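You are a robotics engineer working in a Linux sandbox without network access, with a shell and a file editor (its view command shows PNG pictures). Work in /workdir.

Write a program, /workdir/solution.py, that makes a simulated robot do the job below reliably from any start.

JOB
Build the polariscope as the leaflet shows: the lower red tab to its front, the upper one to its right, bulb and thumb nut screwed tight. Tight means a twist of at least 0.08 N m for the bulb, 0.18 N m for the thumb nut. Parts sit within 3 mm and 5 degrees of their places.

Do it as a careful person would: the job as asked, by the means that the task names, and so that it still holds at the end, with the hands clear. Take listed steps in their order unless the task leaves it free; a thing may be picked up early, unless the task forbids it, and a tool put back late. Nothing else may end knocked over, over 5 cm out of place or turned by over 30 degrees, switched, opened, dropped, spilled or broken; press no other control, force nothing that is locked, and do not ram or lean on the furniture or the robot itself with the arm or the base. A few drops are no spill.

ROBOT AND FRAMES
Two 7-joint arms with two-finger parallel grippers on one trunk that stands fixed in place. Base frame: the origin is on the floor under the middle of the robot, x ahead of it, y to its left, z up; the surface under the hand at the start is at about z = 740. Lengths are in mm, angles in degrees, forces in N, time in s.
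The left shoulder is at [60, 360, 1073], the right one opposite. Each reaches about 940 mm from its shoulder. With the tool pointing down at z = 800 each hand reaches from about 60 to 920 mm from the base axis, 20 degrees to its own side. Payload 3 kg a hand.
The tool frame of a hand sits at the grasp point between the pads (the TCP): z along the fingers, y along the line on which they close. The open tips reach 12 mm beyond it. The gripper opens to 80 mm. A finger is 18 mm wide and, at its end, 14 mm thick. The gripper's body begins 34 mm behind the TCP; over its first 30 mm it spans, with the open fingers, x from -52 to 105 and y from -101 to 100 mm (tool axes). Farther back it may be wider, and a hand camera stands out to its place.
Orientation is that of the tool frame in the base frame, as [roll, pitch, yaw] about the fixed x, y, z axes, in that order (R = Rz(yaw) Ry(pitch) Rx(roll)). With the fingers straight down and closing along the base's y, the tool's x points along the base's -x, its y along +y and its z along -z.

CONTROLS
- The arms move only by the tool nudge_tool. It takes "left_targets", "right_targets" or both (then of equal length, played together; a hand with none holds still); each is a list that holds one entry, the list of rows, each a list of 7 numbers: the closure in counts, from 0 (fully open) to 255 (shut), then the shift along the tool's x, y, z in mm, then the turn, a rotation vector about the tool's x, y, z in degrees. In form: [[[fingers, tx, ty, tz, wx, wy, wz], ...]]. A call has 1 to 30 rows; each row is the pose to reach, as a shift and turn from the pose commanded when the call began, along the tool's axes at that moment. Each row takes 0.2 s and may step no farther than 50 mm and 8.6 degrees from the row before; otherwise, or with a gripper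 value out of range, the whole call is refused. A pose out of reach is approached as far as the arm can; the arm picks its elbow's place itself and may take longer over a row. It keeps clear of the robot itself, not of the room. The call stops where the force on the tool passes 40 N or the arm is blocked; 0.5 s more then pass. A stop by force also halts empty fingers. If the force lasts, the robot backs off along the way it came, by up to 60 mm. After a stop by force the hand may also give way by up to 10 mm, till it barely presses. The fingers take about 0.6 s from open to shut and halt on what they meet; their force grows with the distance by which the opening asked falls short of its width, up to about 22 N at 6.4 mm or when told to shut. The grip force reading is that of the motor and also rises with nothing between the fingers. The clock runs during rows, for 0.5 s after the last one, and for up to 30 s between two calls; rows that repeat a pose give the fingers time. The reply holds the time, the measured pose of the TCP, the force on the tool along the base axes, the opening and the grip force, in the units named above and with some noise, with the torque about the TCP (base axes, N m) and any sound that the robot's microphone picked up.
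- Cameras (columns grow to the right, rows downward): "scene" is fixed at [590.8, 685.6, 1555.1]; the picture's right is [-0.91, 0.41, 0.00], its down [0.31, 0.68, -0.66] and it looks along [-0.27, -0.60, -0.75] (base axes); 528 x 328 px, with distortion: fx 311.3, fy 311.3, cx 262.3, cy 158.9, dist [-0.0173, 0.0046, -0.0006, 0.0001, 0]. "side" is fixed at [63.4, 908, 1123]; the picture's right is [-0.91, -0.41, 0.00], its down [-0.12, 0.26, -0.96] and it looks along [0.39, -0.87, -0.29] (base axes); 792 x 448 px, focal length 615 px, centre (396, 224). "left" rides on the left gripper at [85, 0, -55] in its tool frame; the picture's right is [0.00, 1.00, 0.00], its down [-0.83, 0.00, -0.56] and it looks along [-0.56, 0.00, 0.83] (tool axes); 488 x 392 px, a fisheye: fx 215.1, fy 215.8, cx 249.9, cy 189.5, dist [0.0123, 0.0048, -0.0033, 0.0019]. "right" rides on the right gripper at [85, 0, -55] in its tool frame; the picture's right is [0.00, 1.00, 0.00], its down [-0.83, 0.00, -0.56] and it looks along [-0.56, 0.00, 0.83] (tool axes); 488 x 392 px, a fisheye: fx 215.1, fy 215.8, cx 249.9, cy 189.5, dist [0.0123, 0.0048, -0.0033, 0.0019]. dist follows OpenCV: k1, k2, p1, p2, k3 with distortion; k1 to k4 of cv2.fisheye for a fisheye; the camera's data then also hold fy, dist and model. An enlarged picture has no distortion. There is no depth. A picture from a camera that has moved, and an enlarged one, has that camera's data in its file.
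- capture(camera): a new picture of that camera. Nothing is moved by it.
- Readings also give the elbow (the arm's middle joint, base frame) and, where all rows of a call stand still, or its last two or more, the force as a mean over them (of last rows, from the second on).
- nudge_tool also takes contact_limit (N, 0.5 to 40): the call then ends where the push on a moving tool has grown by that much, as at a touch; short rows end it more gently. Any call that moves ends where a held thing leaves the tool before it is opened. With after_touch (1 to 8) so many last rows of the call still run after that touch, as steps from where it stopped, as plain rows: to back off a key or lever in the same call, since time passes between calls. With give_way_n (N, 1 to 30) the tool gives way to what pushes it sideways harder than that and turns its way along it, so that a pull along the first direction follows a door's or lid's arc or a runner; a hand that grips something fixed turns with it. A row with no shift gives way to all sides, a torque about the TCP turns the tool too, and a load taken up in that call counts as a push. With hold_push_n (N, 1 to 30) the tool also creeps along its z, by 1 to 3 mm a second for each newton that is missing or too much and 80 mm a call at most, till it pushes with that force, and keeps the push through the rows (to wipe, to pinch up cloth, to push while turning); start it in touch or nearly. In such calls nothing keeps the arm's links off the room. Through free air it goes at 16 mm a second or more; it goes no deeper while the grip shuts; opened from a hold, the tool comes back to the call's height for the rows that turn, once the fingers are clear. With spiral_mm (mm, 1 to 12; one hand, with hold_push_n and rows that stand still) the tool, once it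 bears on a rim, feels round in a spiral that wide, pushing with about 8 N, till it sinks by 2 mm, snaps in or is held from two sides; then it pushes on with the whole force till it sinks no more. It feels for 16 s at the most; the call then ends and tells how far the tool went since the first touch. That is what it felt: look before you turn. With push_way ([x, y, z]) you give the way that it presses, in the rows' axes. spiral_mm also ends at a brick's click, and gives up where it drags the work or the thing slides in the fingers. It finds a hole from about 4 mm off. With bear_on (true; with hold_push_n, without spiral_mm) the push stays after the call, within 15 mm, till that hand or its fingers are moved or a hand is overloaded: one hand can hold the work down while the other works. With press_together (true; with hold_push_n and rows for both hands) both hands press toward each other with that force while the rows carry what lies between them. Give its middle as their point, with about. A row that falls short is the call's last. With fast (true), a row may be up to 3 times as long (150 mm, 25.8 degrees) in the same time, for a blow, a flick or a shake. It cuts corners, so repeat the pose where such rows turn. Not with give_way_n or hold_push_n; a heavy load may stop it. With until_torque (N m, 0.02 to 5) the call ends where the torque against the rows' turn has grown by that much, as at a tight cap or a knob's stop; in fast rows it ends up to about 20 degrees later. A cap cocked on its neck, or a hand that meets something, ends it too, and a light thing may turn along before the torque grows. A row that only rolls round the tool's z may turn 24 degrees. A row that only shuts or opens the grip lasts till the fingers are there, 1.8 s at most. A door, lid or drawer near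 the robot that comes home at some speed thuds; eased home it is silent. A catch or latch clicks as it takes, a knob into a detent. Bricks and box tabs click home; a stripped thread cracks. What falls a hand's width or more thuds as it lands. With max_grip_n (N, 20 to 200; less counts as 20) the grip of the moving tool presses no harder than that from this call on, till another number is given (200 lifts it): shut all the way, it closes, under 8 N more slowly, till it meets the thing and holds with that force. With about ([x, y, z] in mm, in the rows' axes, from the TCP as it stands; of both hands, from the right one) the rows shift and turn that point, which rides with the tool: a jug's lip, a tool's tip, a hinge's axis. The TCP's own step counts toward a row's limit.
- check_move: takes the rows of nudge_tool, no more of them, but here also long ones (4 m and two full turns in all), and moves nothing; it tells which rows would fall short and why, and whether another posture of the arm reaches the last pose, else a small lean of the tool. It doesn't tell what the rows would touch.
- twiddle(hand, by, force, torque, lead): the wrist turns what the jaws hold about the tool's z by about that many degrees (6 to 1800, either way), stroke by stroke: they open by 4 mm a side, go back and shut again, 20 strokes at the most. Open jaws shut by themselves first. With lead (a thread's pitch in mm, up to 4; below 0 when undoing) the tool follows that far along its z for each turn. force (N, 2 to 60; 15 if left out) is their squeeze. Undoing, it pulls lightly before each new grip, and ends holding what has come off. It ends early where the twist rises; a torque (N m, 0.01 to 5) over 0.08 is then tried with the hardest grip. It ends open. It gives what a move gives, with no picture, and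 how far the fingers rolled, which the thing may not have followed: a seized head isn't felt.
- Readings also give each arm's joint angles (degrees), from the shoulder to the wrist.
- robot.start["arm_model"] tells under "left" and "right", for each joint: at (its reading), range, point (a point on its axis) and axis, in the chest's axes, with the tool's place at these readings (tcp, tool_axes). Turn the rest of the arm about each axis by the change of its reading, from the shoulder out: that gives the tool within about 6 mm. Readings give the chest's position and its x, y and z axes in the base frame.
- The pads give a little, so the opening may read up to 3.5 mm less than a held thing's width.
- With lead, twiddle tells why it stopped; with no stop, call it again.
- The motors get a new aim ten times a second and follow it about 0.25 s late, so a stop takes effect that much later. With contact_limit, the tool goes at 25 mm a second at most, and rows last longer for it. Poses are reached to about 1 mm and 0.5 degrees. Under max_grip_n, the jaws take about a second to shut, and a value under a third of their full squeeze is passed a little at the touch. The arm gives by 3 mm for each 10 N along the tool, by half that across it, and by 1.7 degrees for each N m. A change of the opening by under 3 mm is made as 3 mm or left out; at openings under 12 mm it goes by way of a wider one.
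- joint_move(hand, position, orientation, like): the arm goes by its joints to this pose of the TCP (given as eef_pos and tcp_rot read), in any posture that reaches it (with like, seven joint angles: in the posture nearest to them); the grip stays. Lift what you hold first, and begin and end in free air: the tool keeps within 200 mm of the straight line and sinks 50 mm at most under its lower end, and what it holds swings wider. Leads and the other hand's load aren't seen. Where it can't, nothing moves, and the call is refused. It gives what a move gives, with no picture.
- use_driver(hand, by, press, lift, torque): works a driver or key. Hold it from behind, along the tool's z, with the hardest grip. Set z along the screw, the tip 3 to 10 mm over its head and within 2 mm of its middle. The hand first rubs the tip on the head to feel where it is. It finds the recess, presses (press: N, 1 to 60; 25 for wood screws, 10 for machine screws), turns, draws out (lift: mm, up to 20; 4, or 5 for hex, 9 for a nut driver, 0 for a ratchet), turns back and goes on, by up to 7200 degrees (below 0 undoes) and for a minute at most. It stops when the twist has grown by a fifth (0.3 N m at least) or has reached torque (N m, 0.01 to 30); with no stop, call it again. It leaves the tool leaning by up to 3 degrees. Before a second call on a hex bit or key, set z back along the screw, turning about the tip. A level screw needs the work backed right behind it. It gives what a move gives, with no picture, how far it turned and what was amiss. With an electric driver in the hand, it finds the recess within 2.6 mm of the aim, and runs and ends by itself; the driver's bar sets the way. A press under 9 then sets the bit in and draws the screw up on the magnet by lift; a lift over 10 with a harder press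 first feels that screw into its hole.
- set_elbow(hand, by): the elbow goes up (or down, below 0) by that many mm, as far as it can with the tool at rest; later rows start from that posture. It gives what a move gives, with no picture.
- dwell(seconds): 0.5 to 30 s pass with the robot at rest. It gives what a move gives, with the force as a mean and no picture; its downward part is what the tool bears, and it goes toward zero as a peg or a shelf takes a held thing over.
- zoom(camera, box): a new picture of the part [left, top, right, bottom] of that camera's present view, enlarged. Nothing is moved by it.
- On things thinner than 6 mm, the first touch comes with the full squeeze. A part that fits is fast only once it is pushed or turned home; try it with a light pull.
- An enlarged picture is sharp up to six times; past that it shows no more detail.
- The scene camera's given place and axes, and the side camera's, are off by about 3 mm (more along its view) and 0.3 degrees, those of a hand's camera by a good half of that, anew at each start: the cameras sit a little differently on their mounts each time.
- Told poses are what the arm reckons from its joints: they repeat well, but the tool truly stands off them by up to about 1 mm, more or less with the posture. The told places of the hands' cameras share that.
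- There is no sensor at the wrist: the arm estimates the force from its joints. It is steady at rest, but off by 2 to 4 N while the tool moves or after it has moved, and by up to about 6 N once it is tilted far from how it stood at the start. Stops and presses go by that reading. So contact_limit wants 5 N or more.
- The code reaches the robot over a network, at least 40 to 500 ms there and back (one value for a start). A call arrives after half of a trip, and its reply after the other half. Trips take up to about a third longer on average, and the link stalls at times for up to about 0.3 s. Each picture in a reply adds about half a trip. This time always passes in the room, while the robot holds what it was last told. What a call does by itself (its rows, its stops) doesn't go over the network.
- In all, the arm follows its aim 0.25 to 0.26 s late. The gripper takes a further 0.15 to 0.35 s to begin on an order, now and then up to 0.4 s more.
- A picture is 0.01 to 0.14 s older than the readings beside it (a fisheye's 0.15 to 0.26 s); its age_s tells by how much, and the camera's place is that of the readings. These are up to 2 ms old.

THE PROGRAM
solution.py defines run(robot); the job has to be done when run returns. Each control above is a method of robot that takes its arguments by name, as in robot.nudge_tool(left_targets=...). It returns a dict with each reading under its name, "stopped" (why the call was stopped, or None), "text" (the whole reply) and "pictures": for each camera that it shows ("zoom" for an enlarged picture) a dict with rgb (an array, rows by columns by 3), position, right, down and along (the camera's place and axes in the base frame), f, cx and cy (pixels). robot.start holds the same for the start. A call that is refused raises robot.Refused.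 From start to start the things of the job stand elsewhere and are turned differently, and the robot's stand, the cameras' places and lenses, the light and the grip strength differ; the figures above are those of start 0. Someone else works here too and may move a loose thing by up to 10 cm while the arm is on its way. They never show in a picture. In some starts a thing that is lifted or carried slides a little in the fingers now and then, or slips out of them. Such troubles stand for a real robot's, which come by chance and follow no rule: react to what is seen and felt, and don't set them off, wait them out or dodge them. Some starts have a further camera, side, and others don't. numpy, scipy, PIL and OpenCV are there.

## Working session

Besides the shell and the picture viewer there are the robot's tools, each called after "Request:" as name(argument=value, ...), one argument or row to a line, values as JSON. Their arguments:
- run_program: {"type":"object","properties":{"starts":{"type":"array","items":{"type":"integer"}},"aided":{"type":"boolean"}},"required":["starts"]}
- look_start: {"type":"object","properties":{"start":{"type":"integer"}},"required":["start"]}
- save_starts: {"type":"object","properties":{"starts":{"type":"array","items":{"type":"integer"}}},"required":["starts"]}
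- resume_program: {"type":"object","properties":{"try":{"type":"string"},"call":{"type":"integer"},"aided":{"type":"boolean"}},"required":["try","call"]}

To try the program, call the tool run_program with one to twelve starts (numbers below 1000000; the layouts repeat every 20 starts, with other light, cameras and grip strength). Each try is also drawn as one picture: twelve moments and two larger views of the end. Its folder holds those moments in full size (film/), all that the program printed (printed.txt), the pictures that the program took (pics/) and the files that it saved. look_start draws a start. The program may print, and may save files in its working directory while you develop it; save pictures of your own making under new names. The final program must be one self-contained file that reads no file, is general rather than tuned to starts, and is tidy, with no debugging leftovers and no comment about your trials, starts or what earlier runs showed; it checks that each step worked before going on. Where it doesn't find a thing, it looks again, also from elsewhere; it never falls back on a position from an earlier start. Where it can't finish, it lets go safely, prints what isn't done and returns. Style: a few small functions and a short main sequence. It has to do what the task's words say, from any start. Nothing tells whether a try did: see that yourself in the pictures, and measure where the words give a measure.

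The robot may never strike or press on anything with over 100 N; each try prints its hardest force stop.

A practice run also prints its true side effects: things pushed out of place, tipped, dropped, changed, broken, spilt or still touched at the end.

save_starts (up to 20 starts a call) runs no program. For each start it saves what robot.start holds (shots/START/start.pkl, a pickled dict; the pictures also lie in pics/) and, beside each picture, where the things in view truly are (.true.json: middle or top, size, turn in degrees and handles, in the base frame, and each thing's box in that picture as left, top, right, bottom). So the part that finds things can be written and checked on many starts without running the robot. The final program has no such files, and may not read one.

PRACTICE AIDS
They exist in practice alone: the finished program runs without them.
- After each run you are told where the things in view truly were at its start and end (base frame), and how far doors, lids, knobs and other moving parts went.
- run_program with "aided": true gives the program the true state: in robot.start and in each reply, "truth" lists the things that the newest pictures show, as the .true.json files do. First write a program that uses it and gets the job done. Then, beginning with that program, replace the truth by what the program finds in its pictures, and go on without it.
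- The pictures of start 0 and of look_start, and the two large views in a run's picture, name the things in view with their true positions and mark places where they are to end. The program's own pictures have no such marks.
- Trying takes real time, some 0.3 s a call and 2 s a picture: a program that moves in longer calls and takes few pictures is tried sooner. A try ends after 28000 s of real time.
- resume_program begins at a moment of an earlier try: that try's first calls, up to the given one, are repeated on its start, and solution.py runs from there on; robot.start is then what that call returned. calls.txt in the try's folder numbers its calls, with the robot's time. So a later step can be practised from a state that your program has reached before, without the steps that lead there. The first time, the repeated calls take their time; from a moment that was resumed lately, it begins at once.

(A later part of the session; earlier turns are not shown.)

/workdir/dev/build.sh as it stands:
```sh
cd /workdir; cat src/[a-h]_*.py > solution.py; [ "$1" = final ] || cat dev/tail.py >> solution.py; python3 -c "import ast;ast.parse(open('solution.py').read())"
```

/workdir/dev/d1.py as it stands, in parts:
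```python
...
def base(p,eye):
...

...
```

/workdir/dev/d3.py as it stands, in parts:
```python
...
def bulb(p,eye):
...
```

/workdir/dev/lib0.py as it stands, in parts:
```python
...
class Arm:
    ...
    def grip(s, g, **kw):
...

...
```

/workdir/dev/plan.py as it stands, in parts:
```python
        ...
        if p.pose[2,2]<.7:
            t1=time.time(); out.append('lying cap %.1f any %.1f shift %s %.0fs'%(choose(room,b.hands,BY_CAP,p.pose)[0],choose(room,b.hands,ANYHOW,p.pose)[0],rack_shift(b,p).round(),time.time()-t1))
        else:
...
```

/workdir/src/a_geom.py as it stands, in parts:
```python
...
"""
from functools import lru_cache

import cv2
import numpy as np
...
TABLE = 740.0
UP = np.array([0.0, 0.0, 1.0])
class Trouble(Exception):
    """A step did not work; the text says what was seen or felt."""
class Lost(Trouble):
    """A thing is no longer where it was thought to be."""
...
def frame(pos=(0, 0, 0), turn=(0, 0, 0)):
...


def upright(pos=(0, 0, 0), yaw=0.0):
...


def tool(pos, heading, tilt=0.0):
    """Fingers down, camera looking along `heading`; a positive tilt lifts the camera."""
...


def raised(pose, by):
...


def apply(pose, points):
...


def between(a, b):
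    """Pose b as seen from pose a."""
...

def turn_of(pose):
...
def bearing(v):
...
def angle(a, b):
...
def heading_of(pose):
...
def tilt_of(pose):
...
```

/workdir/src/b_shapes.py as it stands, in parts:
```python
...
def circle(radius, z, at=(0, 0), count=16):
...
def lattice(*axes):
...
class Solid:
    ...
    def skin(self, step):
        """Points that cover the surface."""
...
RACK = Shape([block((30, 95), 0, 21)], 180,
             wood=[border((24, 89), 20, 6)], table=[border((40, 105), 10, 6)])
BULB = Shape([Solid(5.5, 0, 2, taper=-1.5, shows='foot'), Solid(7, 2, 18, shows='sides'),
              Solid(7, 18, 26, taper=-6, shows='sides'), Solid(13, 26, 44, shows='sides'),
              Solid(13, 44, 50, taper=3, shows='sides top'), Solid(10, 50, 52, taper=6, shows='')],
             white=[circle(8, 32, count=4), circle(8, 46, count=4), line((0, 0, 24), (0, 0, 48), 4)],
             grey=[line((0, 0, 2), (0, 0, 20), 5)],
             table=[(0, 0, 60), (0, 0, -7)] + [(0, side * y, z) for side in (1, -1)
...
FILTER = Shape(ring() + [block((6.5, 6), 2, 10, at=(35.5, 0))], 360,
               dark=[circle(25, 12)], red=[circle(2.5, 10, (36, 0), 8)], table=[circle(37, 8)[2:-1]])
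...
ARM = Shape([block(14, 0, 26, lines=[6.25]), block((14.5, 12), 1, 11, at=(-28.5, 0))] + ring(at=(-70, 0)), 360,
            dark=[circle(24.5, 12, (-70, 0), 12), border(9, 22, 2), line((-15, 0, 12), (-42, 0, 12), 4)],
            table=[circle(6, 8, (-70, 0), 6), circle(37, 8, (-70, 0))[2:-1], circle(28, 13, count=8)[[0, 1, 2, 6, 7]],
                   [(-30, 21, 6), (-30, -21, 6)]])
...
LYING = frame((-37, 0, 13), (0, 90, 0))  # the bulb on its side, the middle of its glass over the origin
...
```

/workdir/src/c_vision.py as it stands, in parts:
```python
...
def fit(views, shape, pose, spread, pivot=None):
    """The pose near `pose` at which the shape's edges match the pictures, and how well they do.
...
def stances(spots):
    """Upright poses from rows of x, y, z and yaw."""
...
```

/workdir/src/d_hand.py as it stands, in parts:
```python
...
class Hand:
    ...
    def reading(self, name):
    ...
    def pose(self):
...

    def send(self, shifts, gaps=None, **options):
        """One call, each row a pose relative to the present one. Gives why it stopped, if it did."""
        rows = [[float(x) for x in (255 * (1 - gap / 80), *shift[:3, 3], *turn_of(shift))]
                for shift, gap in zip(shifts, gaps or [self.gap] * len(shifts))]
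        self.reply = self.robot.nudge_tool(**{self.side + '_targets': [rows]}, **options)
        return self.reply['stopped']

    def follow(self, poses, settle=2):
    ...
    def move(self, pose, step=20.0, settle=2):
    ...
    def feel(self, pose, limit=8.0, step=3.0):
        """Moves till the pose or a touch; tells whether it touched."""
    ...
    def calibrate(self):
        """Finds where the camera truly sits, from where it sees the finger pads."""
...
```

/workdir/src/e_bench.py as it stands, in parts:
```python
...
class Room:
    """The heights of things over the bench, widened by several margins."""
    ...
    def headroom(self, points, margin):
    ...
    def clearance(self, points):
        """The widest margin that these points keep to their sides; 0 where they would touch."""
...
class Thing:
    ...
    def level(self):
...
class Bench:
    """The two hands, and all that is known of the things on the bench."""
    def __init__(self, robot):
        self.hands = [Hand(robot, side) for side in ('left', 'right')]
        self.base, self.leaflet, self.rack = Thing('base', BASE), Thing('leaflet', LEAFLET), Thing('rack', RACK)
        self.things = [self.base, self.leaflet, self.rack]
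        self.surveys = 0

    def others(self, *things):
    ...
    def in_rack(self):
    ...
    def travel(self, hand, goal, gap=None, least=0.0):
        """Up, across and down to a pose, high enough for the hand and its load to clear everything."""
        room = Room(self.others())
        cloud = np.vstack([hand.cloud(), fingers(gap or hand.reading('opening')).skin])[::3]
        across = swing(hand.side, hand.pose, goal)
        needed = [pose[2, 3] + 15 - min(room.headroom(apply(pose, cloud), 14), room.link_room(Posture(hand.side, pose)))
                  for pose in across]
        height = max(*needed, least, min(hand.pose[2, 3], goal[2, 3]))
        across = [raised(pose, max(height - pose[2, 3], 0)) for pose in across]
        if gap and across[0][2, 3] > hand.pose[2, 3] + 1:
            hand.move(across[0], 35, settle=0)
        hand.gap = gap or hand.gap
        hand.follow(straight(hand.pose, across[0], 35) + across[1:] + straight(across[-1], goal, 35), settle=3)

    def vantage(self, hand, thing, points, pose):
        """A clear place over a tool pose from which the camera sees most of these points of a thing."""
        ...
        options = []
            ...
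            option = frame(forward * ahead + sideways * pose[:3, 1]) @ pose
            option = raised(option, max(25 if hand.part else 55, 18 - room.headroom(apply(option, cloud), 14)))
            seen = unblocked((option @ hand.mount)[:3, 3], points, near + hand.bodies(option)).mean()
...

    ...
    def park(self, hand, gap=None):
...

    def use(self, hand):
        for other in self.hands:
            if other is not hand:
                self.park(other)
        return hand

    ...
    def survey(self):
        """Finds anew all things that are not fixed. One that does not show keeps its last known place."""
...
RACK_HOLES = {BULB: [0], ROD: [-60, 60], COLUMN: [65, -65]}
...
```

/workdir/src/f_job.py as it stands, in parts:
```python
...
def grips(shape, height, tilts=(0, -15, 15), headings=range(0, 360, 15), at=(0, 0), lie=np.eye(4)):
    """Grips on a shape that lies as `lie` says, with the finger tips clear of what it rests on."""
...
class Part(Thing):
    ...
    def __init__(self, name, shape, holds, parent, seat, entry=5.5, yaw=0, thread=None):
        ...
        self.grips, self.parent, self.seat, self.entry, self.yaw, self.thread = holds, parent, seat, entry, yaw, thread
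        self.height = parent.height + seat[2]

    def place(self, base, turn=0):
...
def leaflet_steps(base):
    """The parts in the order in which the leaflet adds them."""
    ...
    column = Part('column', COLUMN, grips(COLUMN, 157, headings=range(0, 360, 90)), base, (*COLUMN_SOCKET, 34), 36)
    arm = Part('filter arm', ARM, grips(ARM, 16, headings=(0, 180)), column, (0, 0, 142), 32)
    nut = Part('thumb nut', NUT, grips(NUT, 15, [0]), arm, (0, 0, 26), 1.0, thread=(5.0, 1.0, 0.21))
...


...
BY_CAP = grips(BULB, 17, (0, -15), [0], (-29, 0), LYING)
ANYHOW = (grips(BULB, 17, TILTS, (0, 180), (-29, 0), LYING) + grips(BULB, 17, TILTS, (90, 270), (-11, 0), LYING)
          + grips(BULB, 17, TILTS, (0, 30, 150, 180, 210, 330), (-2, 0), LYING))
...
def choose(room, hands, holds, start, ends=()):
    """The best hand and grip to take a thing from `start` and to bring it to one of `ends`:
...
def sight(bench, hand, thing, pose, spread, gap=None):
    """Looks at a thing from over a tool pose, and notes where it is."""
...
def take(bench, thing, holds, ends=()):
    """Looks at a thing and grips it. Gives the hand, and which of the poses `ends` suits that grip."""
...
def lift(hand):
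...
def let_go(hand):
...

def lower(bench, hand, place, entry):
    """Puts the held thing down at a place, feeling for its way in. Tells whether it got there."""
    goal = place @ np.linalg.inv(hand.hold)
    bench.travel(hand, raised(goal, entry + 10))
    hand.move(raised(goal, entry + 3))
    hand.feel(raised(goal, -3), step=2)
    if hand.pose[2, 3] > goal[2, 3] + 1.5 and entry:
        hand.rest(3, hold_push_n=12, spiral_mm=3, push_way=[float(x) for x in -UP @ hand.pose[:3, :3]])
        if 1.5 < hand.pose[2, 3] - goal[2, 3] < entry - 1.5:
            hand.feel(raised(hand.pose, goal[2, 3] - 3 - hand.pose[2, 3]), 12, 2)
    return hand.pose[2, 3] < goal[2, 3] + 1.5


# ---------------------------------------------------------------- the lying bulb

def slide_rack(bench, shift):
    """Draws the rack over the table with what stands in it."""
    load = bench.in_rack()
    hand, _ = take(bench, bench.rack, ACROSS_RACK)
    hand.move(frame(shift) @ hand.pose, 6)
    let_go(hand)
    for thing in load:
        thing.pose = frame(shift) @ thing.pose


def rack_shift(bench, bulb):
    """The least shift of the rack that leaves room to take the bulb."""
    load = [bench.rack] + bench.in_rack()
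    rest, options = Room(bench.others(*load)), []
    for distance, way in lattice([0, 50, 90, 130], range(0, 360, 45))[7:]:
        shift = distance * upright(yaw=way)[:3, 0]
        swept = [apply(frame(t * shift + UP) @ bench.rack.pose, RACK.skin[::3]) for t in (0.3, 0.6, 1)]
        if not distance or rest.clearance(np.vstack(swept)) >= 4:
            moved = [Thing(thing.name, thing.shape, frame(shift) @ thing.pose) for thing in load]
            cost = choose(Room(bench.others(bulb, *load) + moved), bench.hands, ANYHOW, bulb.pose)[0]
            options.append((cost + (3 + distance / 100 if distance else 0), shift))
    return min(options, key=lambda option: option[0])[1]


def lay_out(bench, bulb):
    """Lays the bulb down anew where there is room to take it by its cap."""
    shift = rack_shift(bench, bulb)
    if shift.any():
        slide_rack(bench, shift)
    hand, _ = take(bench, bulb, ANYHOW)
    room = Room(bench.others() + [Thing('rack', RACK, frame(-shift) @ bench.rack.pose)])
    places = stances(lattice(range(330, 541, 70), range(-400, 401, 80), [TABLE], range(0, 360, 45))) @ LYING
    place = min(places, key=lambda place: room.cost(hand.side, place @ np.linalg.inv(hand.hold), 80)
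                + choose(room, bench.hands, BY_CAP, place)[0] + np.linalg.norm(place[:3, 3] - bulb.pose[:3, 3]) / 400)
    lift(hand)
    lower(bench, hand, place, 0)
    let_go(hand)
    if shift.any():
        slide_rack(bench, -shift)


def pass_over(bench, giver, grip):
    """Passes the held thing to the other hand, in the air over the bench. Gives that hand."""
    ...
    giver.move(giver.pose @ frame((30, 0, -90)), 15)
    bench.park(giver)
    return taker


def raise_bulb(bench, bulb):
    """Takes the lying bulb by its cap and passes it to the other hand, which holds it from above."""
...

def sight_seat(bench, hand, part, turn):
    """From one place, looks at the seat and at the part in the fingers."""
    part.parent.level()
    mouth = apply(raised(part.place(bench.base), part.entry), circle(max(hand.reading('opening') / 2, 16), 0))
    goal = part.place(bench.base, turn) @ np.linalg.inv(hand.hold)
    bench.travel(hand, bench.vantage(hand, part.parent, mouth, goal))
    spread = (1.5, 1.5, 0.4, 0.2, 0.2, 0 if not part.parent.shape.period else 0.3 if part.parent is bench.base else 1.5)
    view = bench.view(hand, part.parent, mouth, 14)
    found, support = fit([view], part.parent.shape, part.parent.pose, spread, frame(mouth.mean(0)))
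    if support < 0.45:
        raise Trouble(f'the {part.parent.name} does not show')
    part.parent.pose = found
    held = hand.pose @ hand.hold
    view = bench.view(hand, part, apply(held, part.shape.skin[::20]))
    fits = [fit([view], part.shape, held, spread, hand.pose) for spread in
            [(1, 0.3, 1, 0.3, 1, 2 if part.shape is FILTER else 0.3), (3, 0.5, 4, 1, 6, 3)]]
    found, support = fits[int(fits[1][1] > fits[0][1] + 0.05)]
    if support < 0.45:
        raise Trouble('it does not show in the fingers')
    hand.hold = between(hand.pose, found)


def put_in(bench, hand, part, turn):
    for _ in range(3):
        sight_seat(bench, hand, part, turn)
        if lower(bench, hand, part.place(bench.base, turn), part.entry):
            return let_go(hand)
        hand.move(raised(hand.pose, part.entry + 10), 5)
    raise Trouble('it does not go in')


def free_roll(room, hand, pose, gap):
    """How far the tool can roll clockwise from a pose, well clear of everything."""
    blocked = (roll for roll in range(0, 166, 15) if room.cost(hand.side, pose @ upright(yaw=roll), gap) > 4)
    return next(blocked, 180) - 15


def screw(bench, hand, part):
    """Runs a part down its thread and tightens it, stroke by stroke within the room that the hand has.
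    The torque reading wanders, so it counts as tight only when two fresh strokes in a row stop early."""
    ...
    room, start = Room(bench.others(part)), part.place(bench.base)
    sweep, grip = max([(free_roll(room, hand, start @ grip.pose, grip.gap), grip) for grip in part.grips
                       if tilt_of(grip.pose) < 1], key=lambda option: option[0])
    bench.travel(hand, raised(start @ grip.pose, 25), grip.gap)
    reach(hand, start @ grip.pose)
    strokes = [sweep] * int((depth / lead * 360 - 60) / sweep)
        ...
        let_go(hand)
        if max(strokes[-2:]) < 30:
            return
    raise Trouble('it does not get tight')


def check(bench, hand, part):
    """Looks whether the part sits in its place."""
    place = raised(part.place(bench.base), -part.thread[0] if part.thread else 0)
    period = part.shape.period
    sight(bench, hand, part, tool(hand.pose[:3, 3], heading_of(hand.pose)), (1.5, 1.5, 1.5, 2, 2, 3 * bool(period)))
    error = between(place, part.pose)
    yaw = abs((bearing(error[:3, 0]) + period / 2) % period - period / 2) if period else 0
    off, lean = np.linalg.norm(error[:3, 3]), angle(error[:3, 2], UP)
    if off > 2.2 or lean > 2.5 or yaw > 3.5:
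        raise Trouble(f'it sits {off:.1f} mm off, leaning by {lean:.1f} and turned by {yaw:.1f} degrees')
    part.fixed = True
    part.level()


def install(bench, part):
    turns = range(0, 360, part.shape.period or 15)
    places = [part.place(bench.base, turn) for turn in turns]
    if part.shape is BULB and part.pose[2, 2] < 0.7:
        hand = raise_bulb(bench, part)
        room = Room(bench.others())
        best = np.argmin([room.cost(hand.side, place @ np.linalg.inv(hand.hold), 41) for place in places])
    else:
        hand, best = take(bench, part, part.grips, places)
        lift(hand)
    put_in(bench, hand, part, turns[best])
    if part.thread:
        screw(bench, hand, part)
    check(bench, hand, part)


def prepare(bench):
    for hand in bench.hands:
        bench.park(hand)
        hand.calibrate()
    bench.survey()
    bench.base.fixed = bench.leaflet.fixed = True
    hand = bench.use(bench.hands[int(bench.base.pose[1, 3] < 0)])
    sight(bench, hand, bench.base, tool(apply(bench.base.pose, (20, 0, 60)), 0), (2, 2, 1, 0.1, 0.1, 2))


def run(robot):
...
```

View /workdir/pics/map.png

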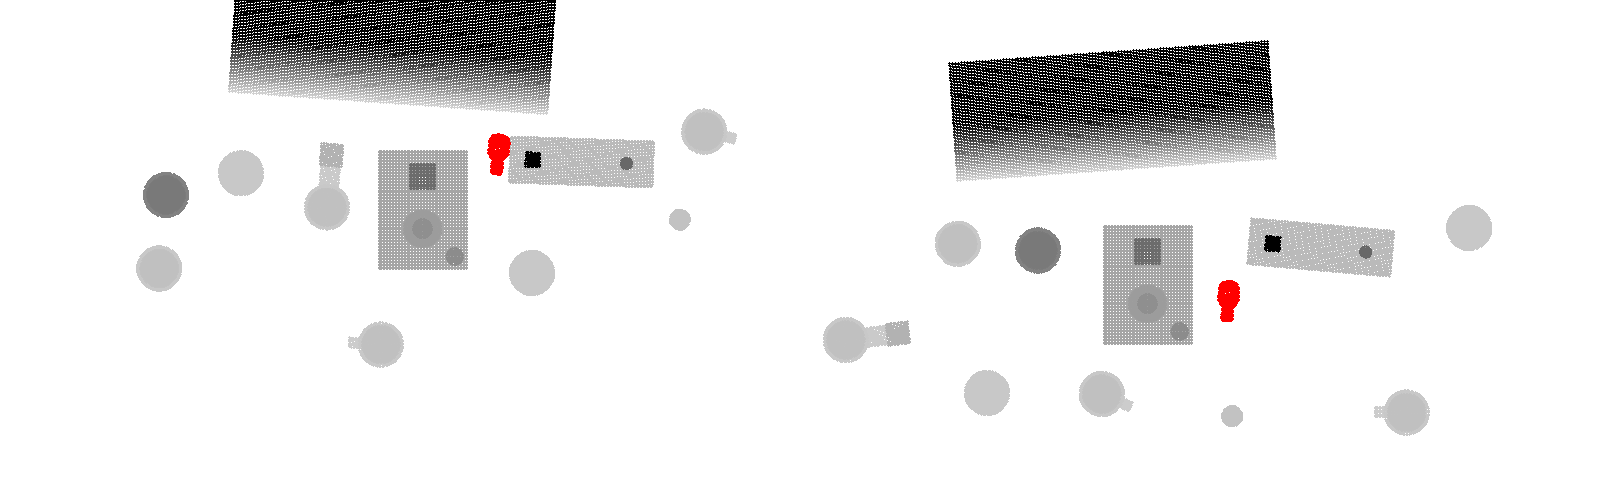

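```bash
cd /workdir; python3 - <<'EOF'
p='src/d_hand.py'; s=open(p).read()
s=s.replace('''**options)
        return self.reply['stopped']

    def follow''','''**options)
        if self.part and ('left the tool' in str(self.reply['stopped']) or self.reading('opening') < 3):
            self.part.pose, self.part = None, None
            raise Lost('it slipped out of the fingers')
        return self.reply['stopped']

    def follow''')
open(p,'w').write(s)

p='src/e_bench.py'; s=open(p).read()
s=s.replace("needed = [pose[2, 3] + 15 - min(","needed = [pose[2, 3] + (25 if hand.part else 15) - min(")
s=s.replace("max(25 if hand.part else 55, 18 - room.headroom(apply(option, cloud), 14))","max(55, 26 - room.headroom(apply(option, cloud), 14))")
s=s.replace("max(55, 26 -","max(25 if hand.part else 55, 26 -")
open(p,'w').write(s)

p='src/f_job.py'; s=open(p).read()
s=s.replace("grips(ARM, 16, headings=(0, 180)), column","grips(ARM, 16, headings=(0, 180)) + grips(ARM, 25.5, [0], (90, 270)),\n               column")

a=s.index("def lower("); b=s.index("# ---------------------------------------------------------------- the lying bulb")
s=s[:a]+'''def lower(bench, hand, place, entry):
    """Puts the held thing down at a place, feeling for its way in. Tells whether it got there."""
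    goal = place @ np.linalg.inv(hand.hold)
    bench.travel(hand, raised(goal, entry + 18))
    if not hand.feel(raised(goal, entry + 3), step=4):
        hand.feel(raised(goal, -3), step=2)
    if entry and 1.5 < hand.pose[2, 3] - goal[2, 3] < entry + 3:
        hand.rest(3, hold_push_n=12, spiral_mm=3, push_way=[float(x) for x in -UP @ hand.pose[:3, :3]])
        if 1.5 < hand.pose[2, 3] - goal[2, 3] < entry - 1.5:
            hand.feel(raised(hand.pose, goal[2, 3] - 3 - hand.pose[2, 3]), 12, 2)
    return hand.pose[2, 3] < goal[2, 3] + 1.5


def easiest(room, hand, places, extra=lambda place: 0):
    """The one of these places at which the hand can best put down what it holds."""
    gap = min(round(hand.reading('opening')) + 15, 80)
    return min(places, key=lambda place: room.cost(hand.side, place @ np.linalg.inv(hand.hold), gap) + extra(place))


def put_back(bench, hand):
    """Returns the held thing to the rack if it can stand there, else to where it was taken from."""
    thing, rack = hand.part, bench.rack
    place, entry = thing.pose, 0
    if thing.shape in RACK_HOLES and (hand.pose @ hand.hold)[2, 2] > 0.9:
        holes = [rack.pose @ upright((0, y, 6), turn) for y in RACK_HOLES[thing.shape] for turn in range(0, 360, 30)]
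        place = easiest(Room(bench.others()), hand, holes, lambda hole: np.linalg.norm((hole - thing.pose)[:2, 3]))
        entry = 15
    lower(bench, hand, place, entry)
    let_go(hand)


'''+s[b:]

a=s.index("def rack_shift("); b=s.index("def pass_over(")
s=s[:a]+'''def rack_shift(bench, bulb):
    """The shift of the rack, if any is needed, that leaves room to take the bulb."""
    def cost(shift):
        moved = [Thing(thing.name, thing.shape, frame(shift) @ thing.pose) for thing in load]
        return choose(Room(bench.others(bulb, *load) + moved), bench.hands, ANYHOW, bulb.pose)[0]

    load, shifts = [bench.rack] + bench.in_rack(), [np.zeros(3)]
    rest, body = Room(bench.others(*load)), apply(raised(bench.rack.pose, 1), RACK.skin[::3])
    for way in circle(1, 0, count=24) if cost(shifts[0]) > 5 else ():
        free = list(takewhile(lambda shift: rest.clearance(body + shift) >= 4, np.outer(range(20, 141, 10), way)))
        shifts += free[::-6]
    return min(shifts, key=lambda shift: cost(shift) + 2 * shift.any() + np.linalg.norm(shift) / 100)


def lay_out(bench, bulb):
    """Lays the bulb down anew where there is room to take it by its cap."""
    room, shift = Room(bench.others(bulb)), rack_shift(bench, bulb)
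    if shift.any():
        slide_rack(bench, shift)
        room = Room(bench.others(bulb) + [Thing('rack', RACK, frame(-shift) @ bench.rack.pose)])
    hand, _ = take(bench, bulb, ANYHOW)
    places = stances(lattice(range(330, 541, 70), range(-400, 401, 80), [TABLE], range(0, 360, 45))) @ LYING
    place = easiest(room, hand, [place for place in places if room.clearance(apply(raised(place, 1), BULB.skin[::9])) > 14],
                    lambda place: choose(room, bench.hands, BY_CAP, place)[0] + np.linalg.norm((place - bulb.pose)[:2, 3]) / 400)
    lift(hand)
    lower(bench, hand, place, 0)
    let_go(hand)
    if shift.any():
        slide_rack(bench, -shift)


'''+s[b:]

a=s.index("def sight_seat("); b=s.index("def free_roll(")
s=s[:a]+'''def sight_seat(bench, hand, part, turn):
    """Takes the held part to where the camera sees its seat, and notes where that is."""
    parent = part.parent
    parent.level()
    mouth = apply(raised(part.place(bench.base), part.entry), circle(max(hand.reading('opening') / 2, 16), 0))
    bench.travel(hand, bench.vantage(hand, parent, mouth, part.place(bench.base, turn) @ np.linalg.inv(hand.hold)))
    spread = (1.5, 1.5, 0.4, 0.2, 0.2, 0 if not parent.shape.period else 0.3 if parent is bench.base else 1.5)
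    found, support = fit([bench.view(hand, parent, mouth, 14)], parent.shape, parent.pose, spread, frame(mouth.mean(0)))
    if support < 0.45:
        raise Trouble(f'the {parent.name} does not show')
    parent.pose = found


def sight_held(bench, hand):
    """Notes how the held part sits in the fingers: as it was gripped, slid down or turned."""
    shape, held = hand.part.shape, hand.pose @ hand.hold
    view = bench.view(hand, hand.part, apply(held, shape.skin[::20]) - 5 * UP, 12)
    snug = (1, 0.3, 1, 0.3, 1, 2 if shape is FILTER else 0.3)
    guesses = [(0, snug, 0), (0, (3, 0.5, 4, 1, 6, 3), 0.05)]
    guesses += [(slid, np.add(snug, (0, 0, 2, 0, 0, 0)), 0.03) for slid in (-6, 6, 12, 18)]
    fits = [(*fit([view], shape, raised(held, -slid), spread, hand.pose), doubt) for slid, spread, doubt in guesses]
    found, support, _ = max(fits, key=lambda option: option[1] - option[2])
    if support < 0.45:
        raise Trouble('it does not show in the fingers')
    hand.hold = between(hand.pose, found)


def put_in(bench, hand, part, turn):
    for _ in range(4):
        sight_seat(bench, hand, part, turn)
        sight_held(bench, hand)
        if lower(bench, hand, part.place(bench.base, turn), part.entry):
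            part.seated = True
            return let_go(hand)
        hand.move(raised(hand.pose, part.entry + 10), 5)
    raise Trouble('it does not go in')


'''+s[b:]
s=s.replace('''        self.height = parent.height + seat[2]
''','''        self.height, self.seated = parent.height + seat[2], False
''')

a=s.index("def check(")
s=s[:a]+'''def check(bench, hand, part):
    """Looks whether the part sits in its place."""
    place = raised(part.place(bench.base), -part.thread[0] if part.thread else 0)
    period, radius = part.shape.period, part.shape.solids[0].half[0]
    sight(bench, hand, part, tool(hand.pose[:3, 3], heading_of(hand.pose)), (1.5, 1.5, 1.5, 2, 2, 3 * bool(period)))
    error = between(place, part.pose)
    yaw = abs((bearing(error[:3, 0]) + period / 2) % period - period / 2) if period else 0
    off, lean = np.linalg.norm(error[:2, 3]), angle(error[:3, 2], UP)
    high = error[2, 3] + radius * np.radians(lean)
    if off > 2.8 or high > 2.4 or lean > 4.5 or yaw > 4:
        raise Trouble(f'it sits {off:.1f} mm off and {high:.1f} mm high, leaning by {lean:.1f} and turned by {yaw:.1f} degrees')
    part.fixed = True
    part.level()


def fetch(bench, part):
    """Picks a part up. Gives the hand that holds it and the turn about its axis with which to put it in."""
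    if part.pose is None:
        raise Lost('it is not in sight')
    places = [part.place(bench.base, turn) for turn in range(0, 360, part.shape.period or 15)]
    if part.shape is BULB and part.pose[2, 2] < 0.7:
        hand = raise_bulb(bench, part)
        place = easiest(Room(bench.others()), hand, places)
    else:
        hand, best = take(bench, part, part.grips, places)
        place = places[best]
        lift(hand)
    return hand, turn_of(between(places[0], place))[2]


def install(bench, part):
    if not (part.thread and part.seated):
        hand, turn = fetch(bench, part)
        put_in(bench, hand, part, turn)
    if part.thread:
        hand = screw(bench, part)
    check(bench, hand, part)


def free_hands(bench):
    for hand in bench.hands:
        if hand.part:
            put_back(bench, hand)


def persist(bench, part):
    """Tries a step several times, looking anew for what is lost. Tells whether it is done."""
    lost = False
    for _ in range(6):
        try:
            free_hands(bench)
            if lost:
                bench.survey()
            install(bench, part)
            return True
        except Trouble as trouble:
            print(f'{part.name}: {trouble}')
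            lost = isinstance(trouble, Lost)
    return False


def prepare(bench):
    for hand in bench.hands:
        bench.park(hand)
        hand.calibrate()
    for _ in range(3):
        if any(thing.pose is None for thing in bench.things):
            bench.survey()
    bench.base.fixed = bench.leaflet.fixed = True
    hand = bench.use(bench.hands[int(bench.base.pose[1, 3] < 0)])
    sight(bench, hand, bench.base, tool(apply(bench.base.pose, (20, 0, 60)), 0), (2, 2, 1, 0.1, 0.1, 2))


def run(robot):
    bench = Bench(robot)
    parts = leaflet_steps(bench.base)
    bench.things += parts
    prepare(bench)
    if not all(persist(bench, part) for part in parts):
        print('Not done:', ', '.join(part.name for part in parts if not part.fixed))
    free_hands(bench)
    for hand in bench.hands:
        bench.park(hand)
'''
s=s.replace("def screw(bench, hand, part):","def screw(bench, part):")
s=s.replace('''    sweep, grip = max([(free_roll(room, hand, start @ grip.pose, grip.gap), grip) for grip in part.grips
                       if tilt_of(grip.pose) < 1], key=lambda option: option[0])
    bench.travel(hand, raised(start @ grip.pose, 25), grip.gap)
''','''    sweep, hand, grip = max([(free_roll(room, hand, start @ grip.pose, grip.gap), hand, grip)
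                             for hand in bench.hands for grip in part.grips if tilt_of(grip.pose) < 1],
                            key=lambda option: option[0] + 70 * (option[1] is bench.working))
    bench.travel(bench.use(hand), raised(start @ grip.pose, 25), grip.gap)
''')
s=s.replace('''        if max(strokes[-2:]) < 30:
            return
''','''        if max(strokes[-2:]) < 30:
            return hand
''')
s=s.replace('''    bench.park(giver)
    return taker''','''    return bench.use(taker)''')
open(p,'w').write(s)
p='src/e_bench.py'; s=open(p).read()
s=s.replace("        self.surveys = 0\n","        self.surveys, self.working = 0, None\n")
s=s.replace('''    def use(self, hand):
''','''    def use(self, hand):
        """Takes the other hand out of this one's way."""
        self.working = hand
''')
open(p,'w').write(s)
p='src/a_geom.py'; s=open(p).read()
s=s.replace("from functools import lru_cache\n","from functools import lru_cache\nfrom itertools import takewhile\n")
open(p,'w').write(s)
EOF
sed -i "s/out.append('lying cap %.1f any %.1f shift %s %.0fs'%(choose(room,b.hands,BY_CAP,p.pose)\[0\],choose(room,b.hands,ANYHOW,p.pose)\[0\],rack_shift(b,p).round(),time.time()-t1))/sh=rack_shift(b,p); ld=[b.rack]+b.in_rack(); r2=Room(b.others(p,*ld)+[Thing('',t.shape,frame(sh)@t.pose) for t in ld]); c=choose(r2,b.hands,ANYHOW,p.pose); out.append('lying any %.1f c%d shift %s %.0fs'%(c[0],r2.clearance(apply(p.pose@c[2].pose,hand_cloud(c[2].gap))) if c[2] else 0,sh.round(),time.time()-t1))/" dev/plan.py; sh dev/build.sh; python3 dev/plan.py 5 10 14 19 16
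```

```text
5 18s lying any 1.4 c14 shift [-10. -17.   0.] 12s | sweep [165, 165] | rod 2.1 r z62 t0 c22>14 | sweep [165, 165] | upper filter 3.5 r z13 t0 c22>8
10 13s lying any 1.0 c22 shift [ 40. -69.   0.] 7s | sweep [165, 165] | stage 4.7 r z13 t0 c22>8 | rod 2.1 r z62 t0 c22>14 | sweep [165, 165] | upper filter 3.8 r z13 t0 c22>8 | magnifier 5.1 r z15 t15 c22>8
14 8s lying any 8.7 c2 shift [-35. -20.   0.] 3s | sweep [165, 165] | rod 2.1 r z62 t0 c22>14 | filter arm 9.4 l z25 t0 c2>22 | sweep [165, 165]
19 11s lying any 1.2 c14 shift [  -0. -140.    0.] 6s | sweep [165, 165] | lower filter 3.5 l z13 t0 c22>8 | rod 2.1 r z62 t0 c22>14 | sweep [165, 165] | upper filter 4.3 r z13 t0 c14>8
16 6s lying any 4.2 c4 shift [0. 0. 0.] 1s | sweep [165, 165] | rod 2.1 r z62 t0 c22>14 | filter arm 4.3 l z16 t15 c22>14 | sweep [165, 165] | upper filter 4.1 r z15 t15 c22>8
```

```bash
cd /workdir; ls; wc -l src/*.py solution.py; cat src/a_geom.py src/b_shapes.py
```

```text
dev
pics
runs
shots
solution.py
src
start0
    83 src/a_geom.py
   202 src/b_shapes.py
   205 src/c_vision.py
   165 src/d_hand.py
   182 src/e_bench.py
   382 src/f_job.py
  1269 solution.py
  2488 total
"""Builds the polariscope from its loose parts, by the two hand cameras and by touch.

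Lengths are in mm and angles in degrees. A pose is a 4 x 4 matrix in the robot's base frame;
a part's own frame has its origin under the middle of its foot.
"""
from functools import lru_cache
from itertools import takewhile

import cv2
import numpy as np
from scipy.ndimage import binary_closing
from scipy.spatial import Delaunay
from scipy.spatial.transform import Rotation

TABLE = 740.0
UP = np.array([0.0, 0.0, 1.0])


class Trouble(Exception):
    """A step did not work; the text says what was seen or felt."""


class Lost(Trouble):
    """A thing is no longer where it was thought to be."""


# ---------------------------------------------------------------- geometry

def frame(pos=(0, 0, 0), turn=(0, 0, 0)):
    pose = np.eye(4)
    pose[:3, :3] = Rotation.from_rotvec(np.radians(turn)).as_matrix()
    pose[:3, 3] = pos
    return pose


def upright(pos=(0, 0, 0), yaw=0.0):
    return frame(pos, (0, 0, yaw))


def tool(pos, heading, tilt=0.0):
    """Fingers down, camera looking along `heading`; a positive tilt lifts the camera."""
    return upright(pos, heading) @ frame(turn=(0, 180 + tilt, 0))


def raised(pose, by):
    return frame((0, 0, by)) @ pose


def apply(pose, points):
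    return np.asarray(points, float) @ pose[:3, :3].T + pose[:3, 3]


def between(a, b):
    """Pose b as seen from pose a."""
    return np.linalg.inv(a) @ b


def turn_of(pose):
    return np.degrees(Rotation.from_matrix(pose[:3, :3]).as_rotvec())


def bearing(v):
    return np.degrees(np.arctan2(v[1], v[0]))


def angle(a, b):
    return np.degrees(np.arccos(np.clip(unit(a) @ unit(b), -1, 1)))


def heading_of(pose):
    return bearing(np.cross(pose[:3, 1], UP))


def tilt_of(pose):
    return angle(pose[:3, 2], -UP)


def wrap(degrees):
    return (degrees + 180) % 360 - 180


def unit(v):
    return v / (np.linalg.norm(v, axis=-1, keepdims=True) + 1e-12)


# ---------------------------------------------------------------- shapes

def circle(radius, z, at=(0, 0), count=16):
    a = np.linspace(0, 2 * np.pi, count, endpoint=False)
    return np.c_[at[0] + radius * np.cos(a), at[1] + radius * np.sin(a), np.full(count, z)]


def line(a, b, count=8):
    return np.linspace(a, b, 2 * count + 1)[1::2]


def lattice(*axes):
    return np.stack(np.meshgrid(*axes, indexing='ij'), -1).reshape(-1, len(axes))


def straight_edge(a, b):
    """Points along an edge, each with the edge's direction."""
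    way = np.subtract(b, a, dtype=float)
    points = line(a + 0.08 * way, b - 0.08 * way, int(np.clip(np.linalg.norm(way) / 1.5, 3, 20)))
    return np.c_[points, np.tile(unit(way), (len(points), 1))]


class Solid:
    """A round or square upright body. `half` is its half width at the foot and `taper` how much
    less that is at the top. `shows` names the edges that a picture can be matched with, and `lines`
    are the half widths of further outlines on its top."""

    def __init__(self, half, z0, z1, at=(0, 0), taper=0.0, lines=(), square=False, shows='foot sides top'):
        self.half, self.at = np.ones(2) * half, np.array(at, float)
        self.z0, self.z1, self.taper = z0, z1, taper
        self.lines, self.square, self.shows = lines, square, shows

    def contains(self, points, margin=-0.25):
        z = points[..., 2]
        half = self.half - (self.taper * (z - self.z0) / (self.z1 - self.z0))[..., None] + margin
        off = np.abs(points[..., :2] - self.at)
        within = (off < half).all(-1) if self.square else np.hypot(off[..., 0], off[..., 1]) < half[..., 0]
        return within & (z > self.z0 - margin) & (z < self.z1 + margin)

    def corners(self, half, z):
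        return np.c_[self.at + np.array([(1, 1), (-1, 1), (-1, -1), (1, -1)]) * half, np.full(4, z)]

    def outline(self, half, z):
        if self.square:
            corners = self.corners(half, z)
            return np.vstack([straight_edge(corners[i - 1], corners[i]) for i in range(4)])
        points = circle(np.max(half), z, self.at, int(24 + 2 * np.max(half)))
        return np.c_[points, unit(np.cross(UP, points - [*self.at, z]))]

    def edges(self, eye):
        """The edges that could show from `eye`, the two sides of a round body among them."""
        top = self.half - self.taper
        if self.square:
            sides = zip(self.corners(self.half, self.z0), self.corners(top, self.z1))
        else:
            to_eye = eye[:2] - self.at
            radius = self.half[0] - self.taper * (eye[2] - self.z0) / (self.z1 - self.z0)
            swing = np.arccos(np.clip(radius / (np.linalg.norm(to_eye) + 1e-9), -1, 1))
            ways = [np.array([np.cos(a), np.sin(a)]) for a in np.radians(bearing(to_eye)) + np.array([swing, -swing])]
            sides = [(np.r_[self.at + self.half * w, self.z0], np.r_[self.at + top * w, self.z1]) for w in ways]
        found = [straight_edge(a, b) for a, b in sides if 'sides' in self.shows]
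        found += [self.outline(self.half, self.z0)] * ('foot' in self.shows)
        found += [self.outline(top, self.z1)] * ('top' in self.shows)
        return found + [self.outline(half, self.z1) for half in self.lines]

    def skin(self, step):
        """Points that cover the surface."""
        found = []
        heights = np.linspace(self.z0, self.z1, int((self.z1 - self.z0) / step) + 2)
        for z in heights:
            half = self.half - self.taper * (z - self.z0) / (self.z1 - self.z0)
            flat = lattice(*[np.linspace(-h, h, int(2 * h / step) + 2) for h in half])
            reach = (np.abs(flat) / half).max(1, keepdims=True)
            if not self.square:
                flat = unit(flat) * reach * half
            if self.z0 < z < self.z1:
                flat = flat[reach[:, 0] > 0.999]
            found.append(np.c_[flat + self.at, np.full(len(flat), z)])
        return np.vstack(found)


def block(half, z0, z1, **more):
    return Solid(half, z0, z1, square=True, **more)


class Ball(Solid):
    def __init__(self, radius, z):
        super().__init__(radius, z - radius, z + radius)
        self.centre = z * UP

    def contains(self, points, margin=-0.25):
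        return np.linalg.norm(points - self.centre, axis=-1) < self.half[0] + margin

    def edges(self, eye):
        towards = unit(eye - self.centre)
        across = unit(np.cross(towards, UP))
        spokes = circle(1, 0, count=40)[:, :2] @ [across, np.cross(towards, across)]
        return [np.c_[self.centre + self.half[0] * spokes, np.cross(towards, spokes)]]


class Shape:
    """Solids, and marks: points by the colour that they show from above. The shape looks the
    same every `period` degrees about its axis; 0 stands for a round one."""

    def __init__(self, solids, period=0, step=2.0, **marks):
        self.solids, self.period = solids, period
        self.marks = {colour: np.vstack(points) for colour, points in marks.items()}
        self.skin = np.vstack([solid.skin(step) for solid in solids])

    def edges(self, eye):
        return np.vstack([edge for solid in self.solids for edge in solid.edges(eye)])

    def contains(self, points):
        return np.any([solid.contains(points) for solid in self.solids], 0)


def ring(height=12.0, at=(0, 0)):
    """A ring with the spigot that centres the next one."""
    return [Solid(29, 0, height, at), Solid(24.4, height, height + 4.3, at),
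            Solid(24.4, height + 4.3, height + 5.5, at, taper=1.2, lines=[20], shows='top')]


def border(half, z, count=5):
    corners = block(half, z, z + 1).corners(half, z)
    return np.vstack([line(corners[i - 1], corners[i], count) for i in range(4)])


LAMP_AXIS, ROD_HOLDER, COLUMN_SOCKET = (-25, 0), (-62, -43), (45, 0)
FLAT_RING = [Solid(29, 0, 12, lines=[20])]

BASE = Shape([block((78, 58), 0, 34, shows=''),
              Solid(24.4, 34, 38.3, LAMP_AXIS),
              Solid(24.4, 38.3, 39.5, LAMP_AXIS, taper=1.15, lines=[19.85], shows='top'),
              Solid(12.1, 39.5, 48, LAMP_AXIS, lines=[8.6]), Solid(10.5, 34, 50, ROD_HOLDER, lines=[7.5]),
              block(16, 34, 70, at=COLUMN_SOCKET, lines=[10.4])], 360,
             dark=[border((70, 50), 30), circle(16, 36, LAMP_AXIS, 6)], table=[border((92, 72), 17)],
             pale=[circle(21.5, 39.5, LAMP_AXIS, 10), circle(10.3, 48, LAMP_AXIS, 8)])
RACK = Shape([block((30, 95), 0, 21)], 180,
             wood=[border((24, 89), 20, 6)], table=[border((40, 105), 10, 6)])
BULB = Shape([Solid(5.5, 0, 2, taper=-1.5, shows='foot'), Solid(7, 2, 18, shows='sides'),
              Solid(7, 18, 26, taper=-6, shows='sides'), Solid(13, 26, 44, shows='sides'),
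              Solid(13, 44, 50, taper=3, shows='sides top'), Solid(10, 50, 52, taper=6, shows='')],
             white=[circle(8, 32, count=4), circle(8, 46, count=4), line((0, 0, 24), (0, 0, 48), 4)],
             grey=[line((0, 0, 2), (0, 0, 20), 5)],
             table=[(0, 0, 60), (0, 0, -7)] + [(0, side * y, z) for side in (1, -1)
                                               for y, z in ((11, -2), (14, 6), (14, 14), (19, 28), (19, 40), (17, 52))])
HOUSING = Shape(ring(56), teal=[circle(26, 56), circle(22, 61)], table=[circle(37, 58)])
DIFFUSER = Shape(ring(), pale=[circle(25, 12), circle(12, 17, count=12)], table=[circle(37, 8)])
FILTER = Shape(ring() + [block((6.5, 6), 2, 10, at=(35.5, 0))], 360,
               dark=[circle(25, 12)], red=[circle(2.5, 10, (36, 0), 8)], table=[circle(37, 8)[2:-1]])
STAGE = Shape(FLAT_RING, pale=[circle(24.5, 12)], glass=[circle(14, 10, count=12)], table=[circle(36, 6)])
MAGNIFIER = Shape(FLAT_RING, yellow=[circle(24.5, 12)], table=[circle(36, 6)])
ROD = Shape([Solid(6, 0, 46), Solid(2.5, 46, 52, shows=''), Ball(7, 59)],
            yellow=[line((0, 0, 18), (0, 0, 42))])
COLUMN = Shape([block(9, 0, 142), block(6, 142, 166), block(6, 166, 167, taper=1, shows='top'),
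                Solid(3, 167, 172.5, shows='sides'),
                Solid(3, 172.5, 174, taper=1, shows='top')], 90,
               grey=[border(7.5, 142, 1), border(4.5, 167, 1)])
ARM = Shape([block(14, 0, 26, lines=[6.25]), block((14.5, 12), 1, 11, at=(-28.5, 0))] + ring(at=(-70, 0)), 360,
            dark=[circle(24.5, 12, (-70, 0), 12), border(9, 22, 2), line((-15, 0, 12), (-42, 0, 12), 4)],
            table=[circle(6, 8, (-70, 0), 6), circle(37, 8, (-70, 0))[2:-1], circle(28, 13, count=8)[[0, 1, 2, 6, 7]],
                   [(-30, 21, 6), (-30, -21, 6)]])
NUT = Shape([Solid(7, 0, 4, shows=''), Solid(12.95, 4, 15.5, shows='foot sides'),
             Solid(12.95, 15.5, 16, taper=0.8, lines=[3.3], shows='top')],
            dark=[circle(8, 12, count=8)], table=[circle(21, 8, count=12)])
LEAFLET = Shape([block((2, 212), 7 * k, 7 * k + 7, at=(4 * k - 95, 0), shows='') for k in range(39)], 360, 4.0,
                pale=[line((-92, -205, 8), (-92, 205, 8), 14), line((-92, 205, 8), (-50, 205, 82), 5),
                      line((-92, -205, 8), (-50, -205, 82), 5)],
                table=[line((-108, -205, 0), (-108, 205, 0), 10), line((-100, 222, 0), (-85, 222, 0), 4),
                       line((-100, -222, 0), (-85, -222, 0), 4)])
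LYING = frame((-37, 0, 13), (0, 90, 0))  # the bulb on its side, the middle of its glass over the origin


class Pads:
    """The outlines of the black finger pads, in the tool frame."""

    def __init__(self, opening):
        corners = [((9, 1, 10), (9, 9, 10)), ((9, 9.3, -5), (9, 9.3, 10)),
                   ((-9, 1, -4.67), (-9, 8, -4.67)), ((9, 8.1, -5), (-9, 8.28, -4.67))]
        ends = [(np.array(pair) + (0, opening / 2, 0)) * (1, side, 1) for pair in corners for side in (1, -1)]
        self.outlines = np.vstack([straight_edge(*pair) for pair in ends])
        self.skin = self.outlines[:, :3]

    def edges(self, eye):
        return self.outlines

    def contains(self, points):
        return np.zeros(points.shape[:-1], bool)


def fingers(opening):
    """Tips and splayed shanks, in the tool frame."""
    steps = [(-5, 12, 7), (-13, -5, 11), (-21, -13, 16), (-34, -21, 20)]
    return Shape([block((9, 7), z0, z1, at=(0, side * (opening / 2 + middle)))
                  for z0, z1, middle in steps for side in (1, -1)], step=3.0)


PALM = Shape([block((24, 102), -50, -31), block((27, 102), -70, -50), block((32, 102), -100, -70),
              block((13, 20), -80, -39, at=(-41, 0)), block((21, 17), -84, -37, at=(92, 0)),
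              block((22, 8), -100, -60, at=(52, 0)), Solid(47, -100, -92), block((47, 100), -145, -97)], step=6.0)
```

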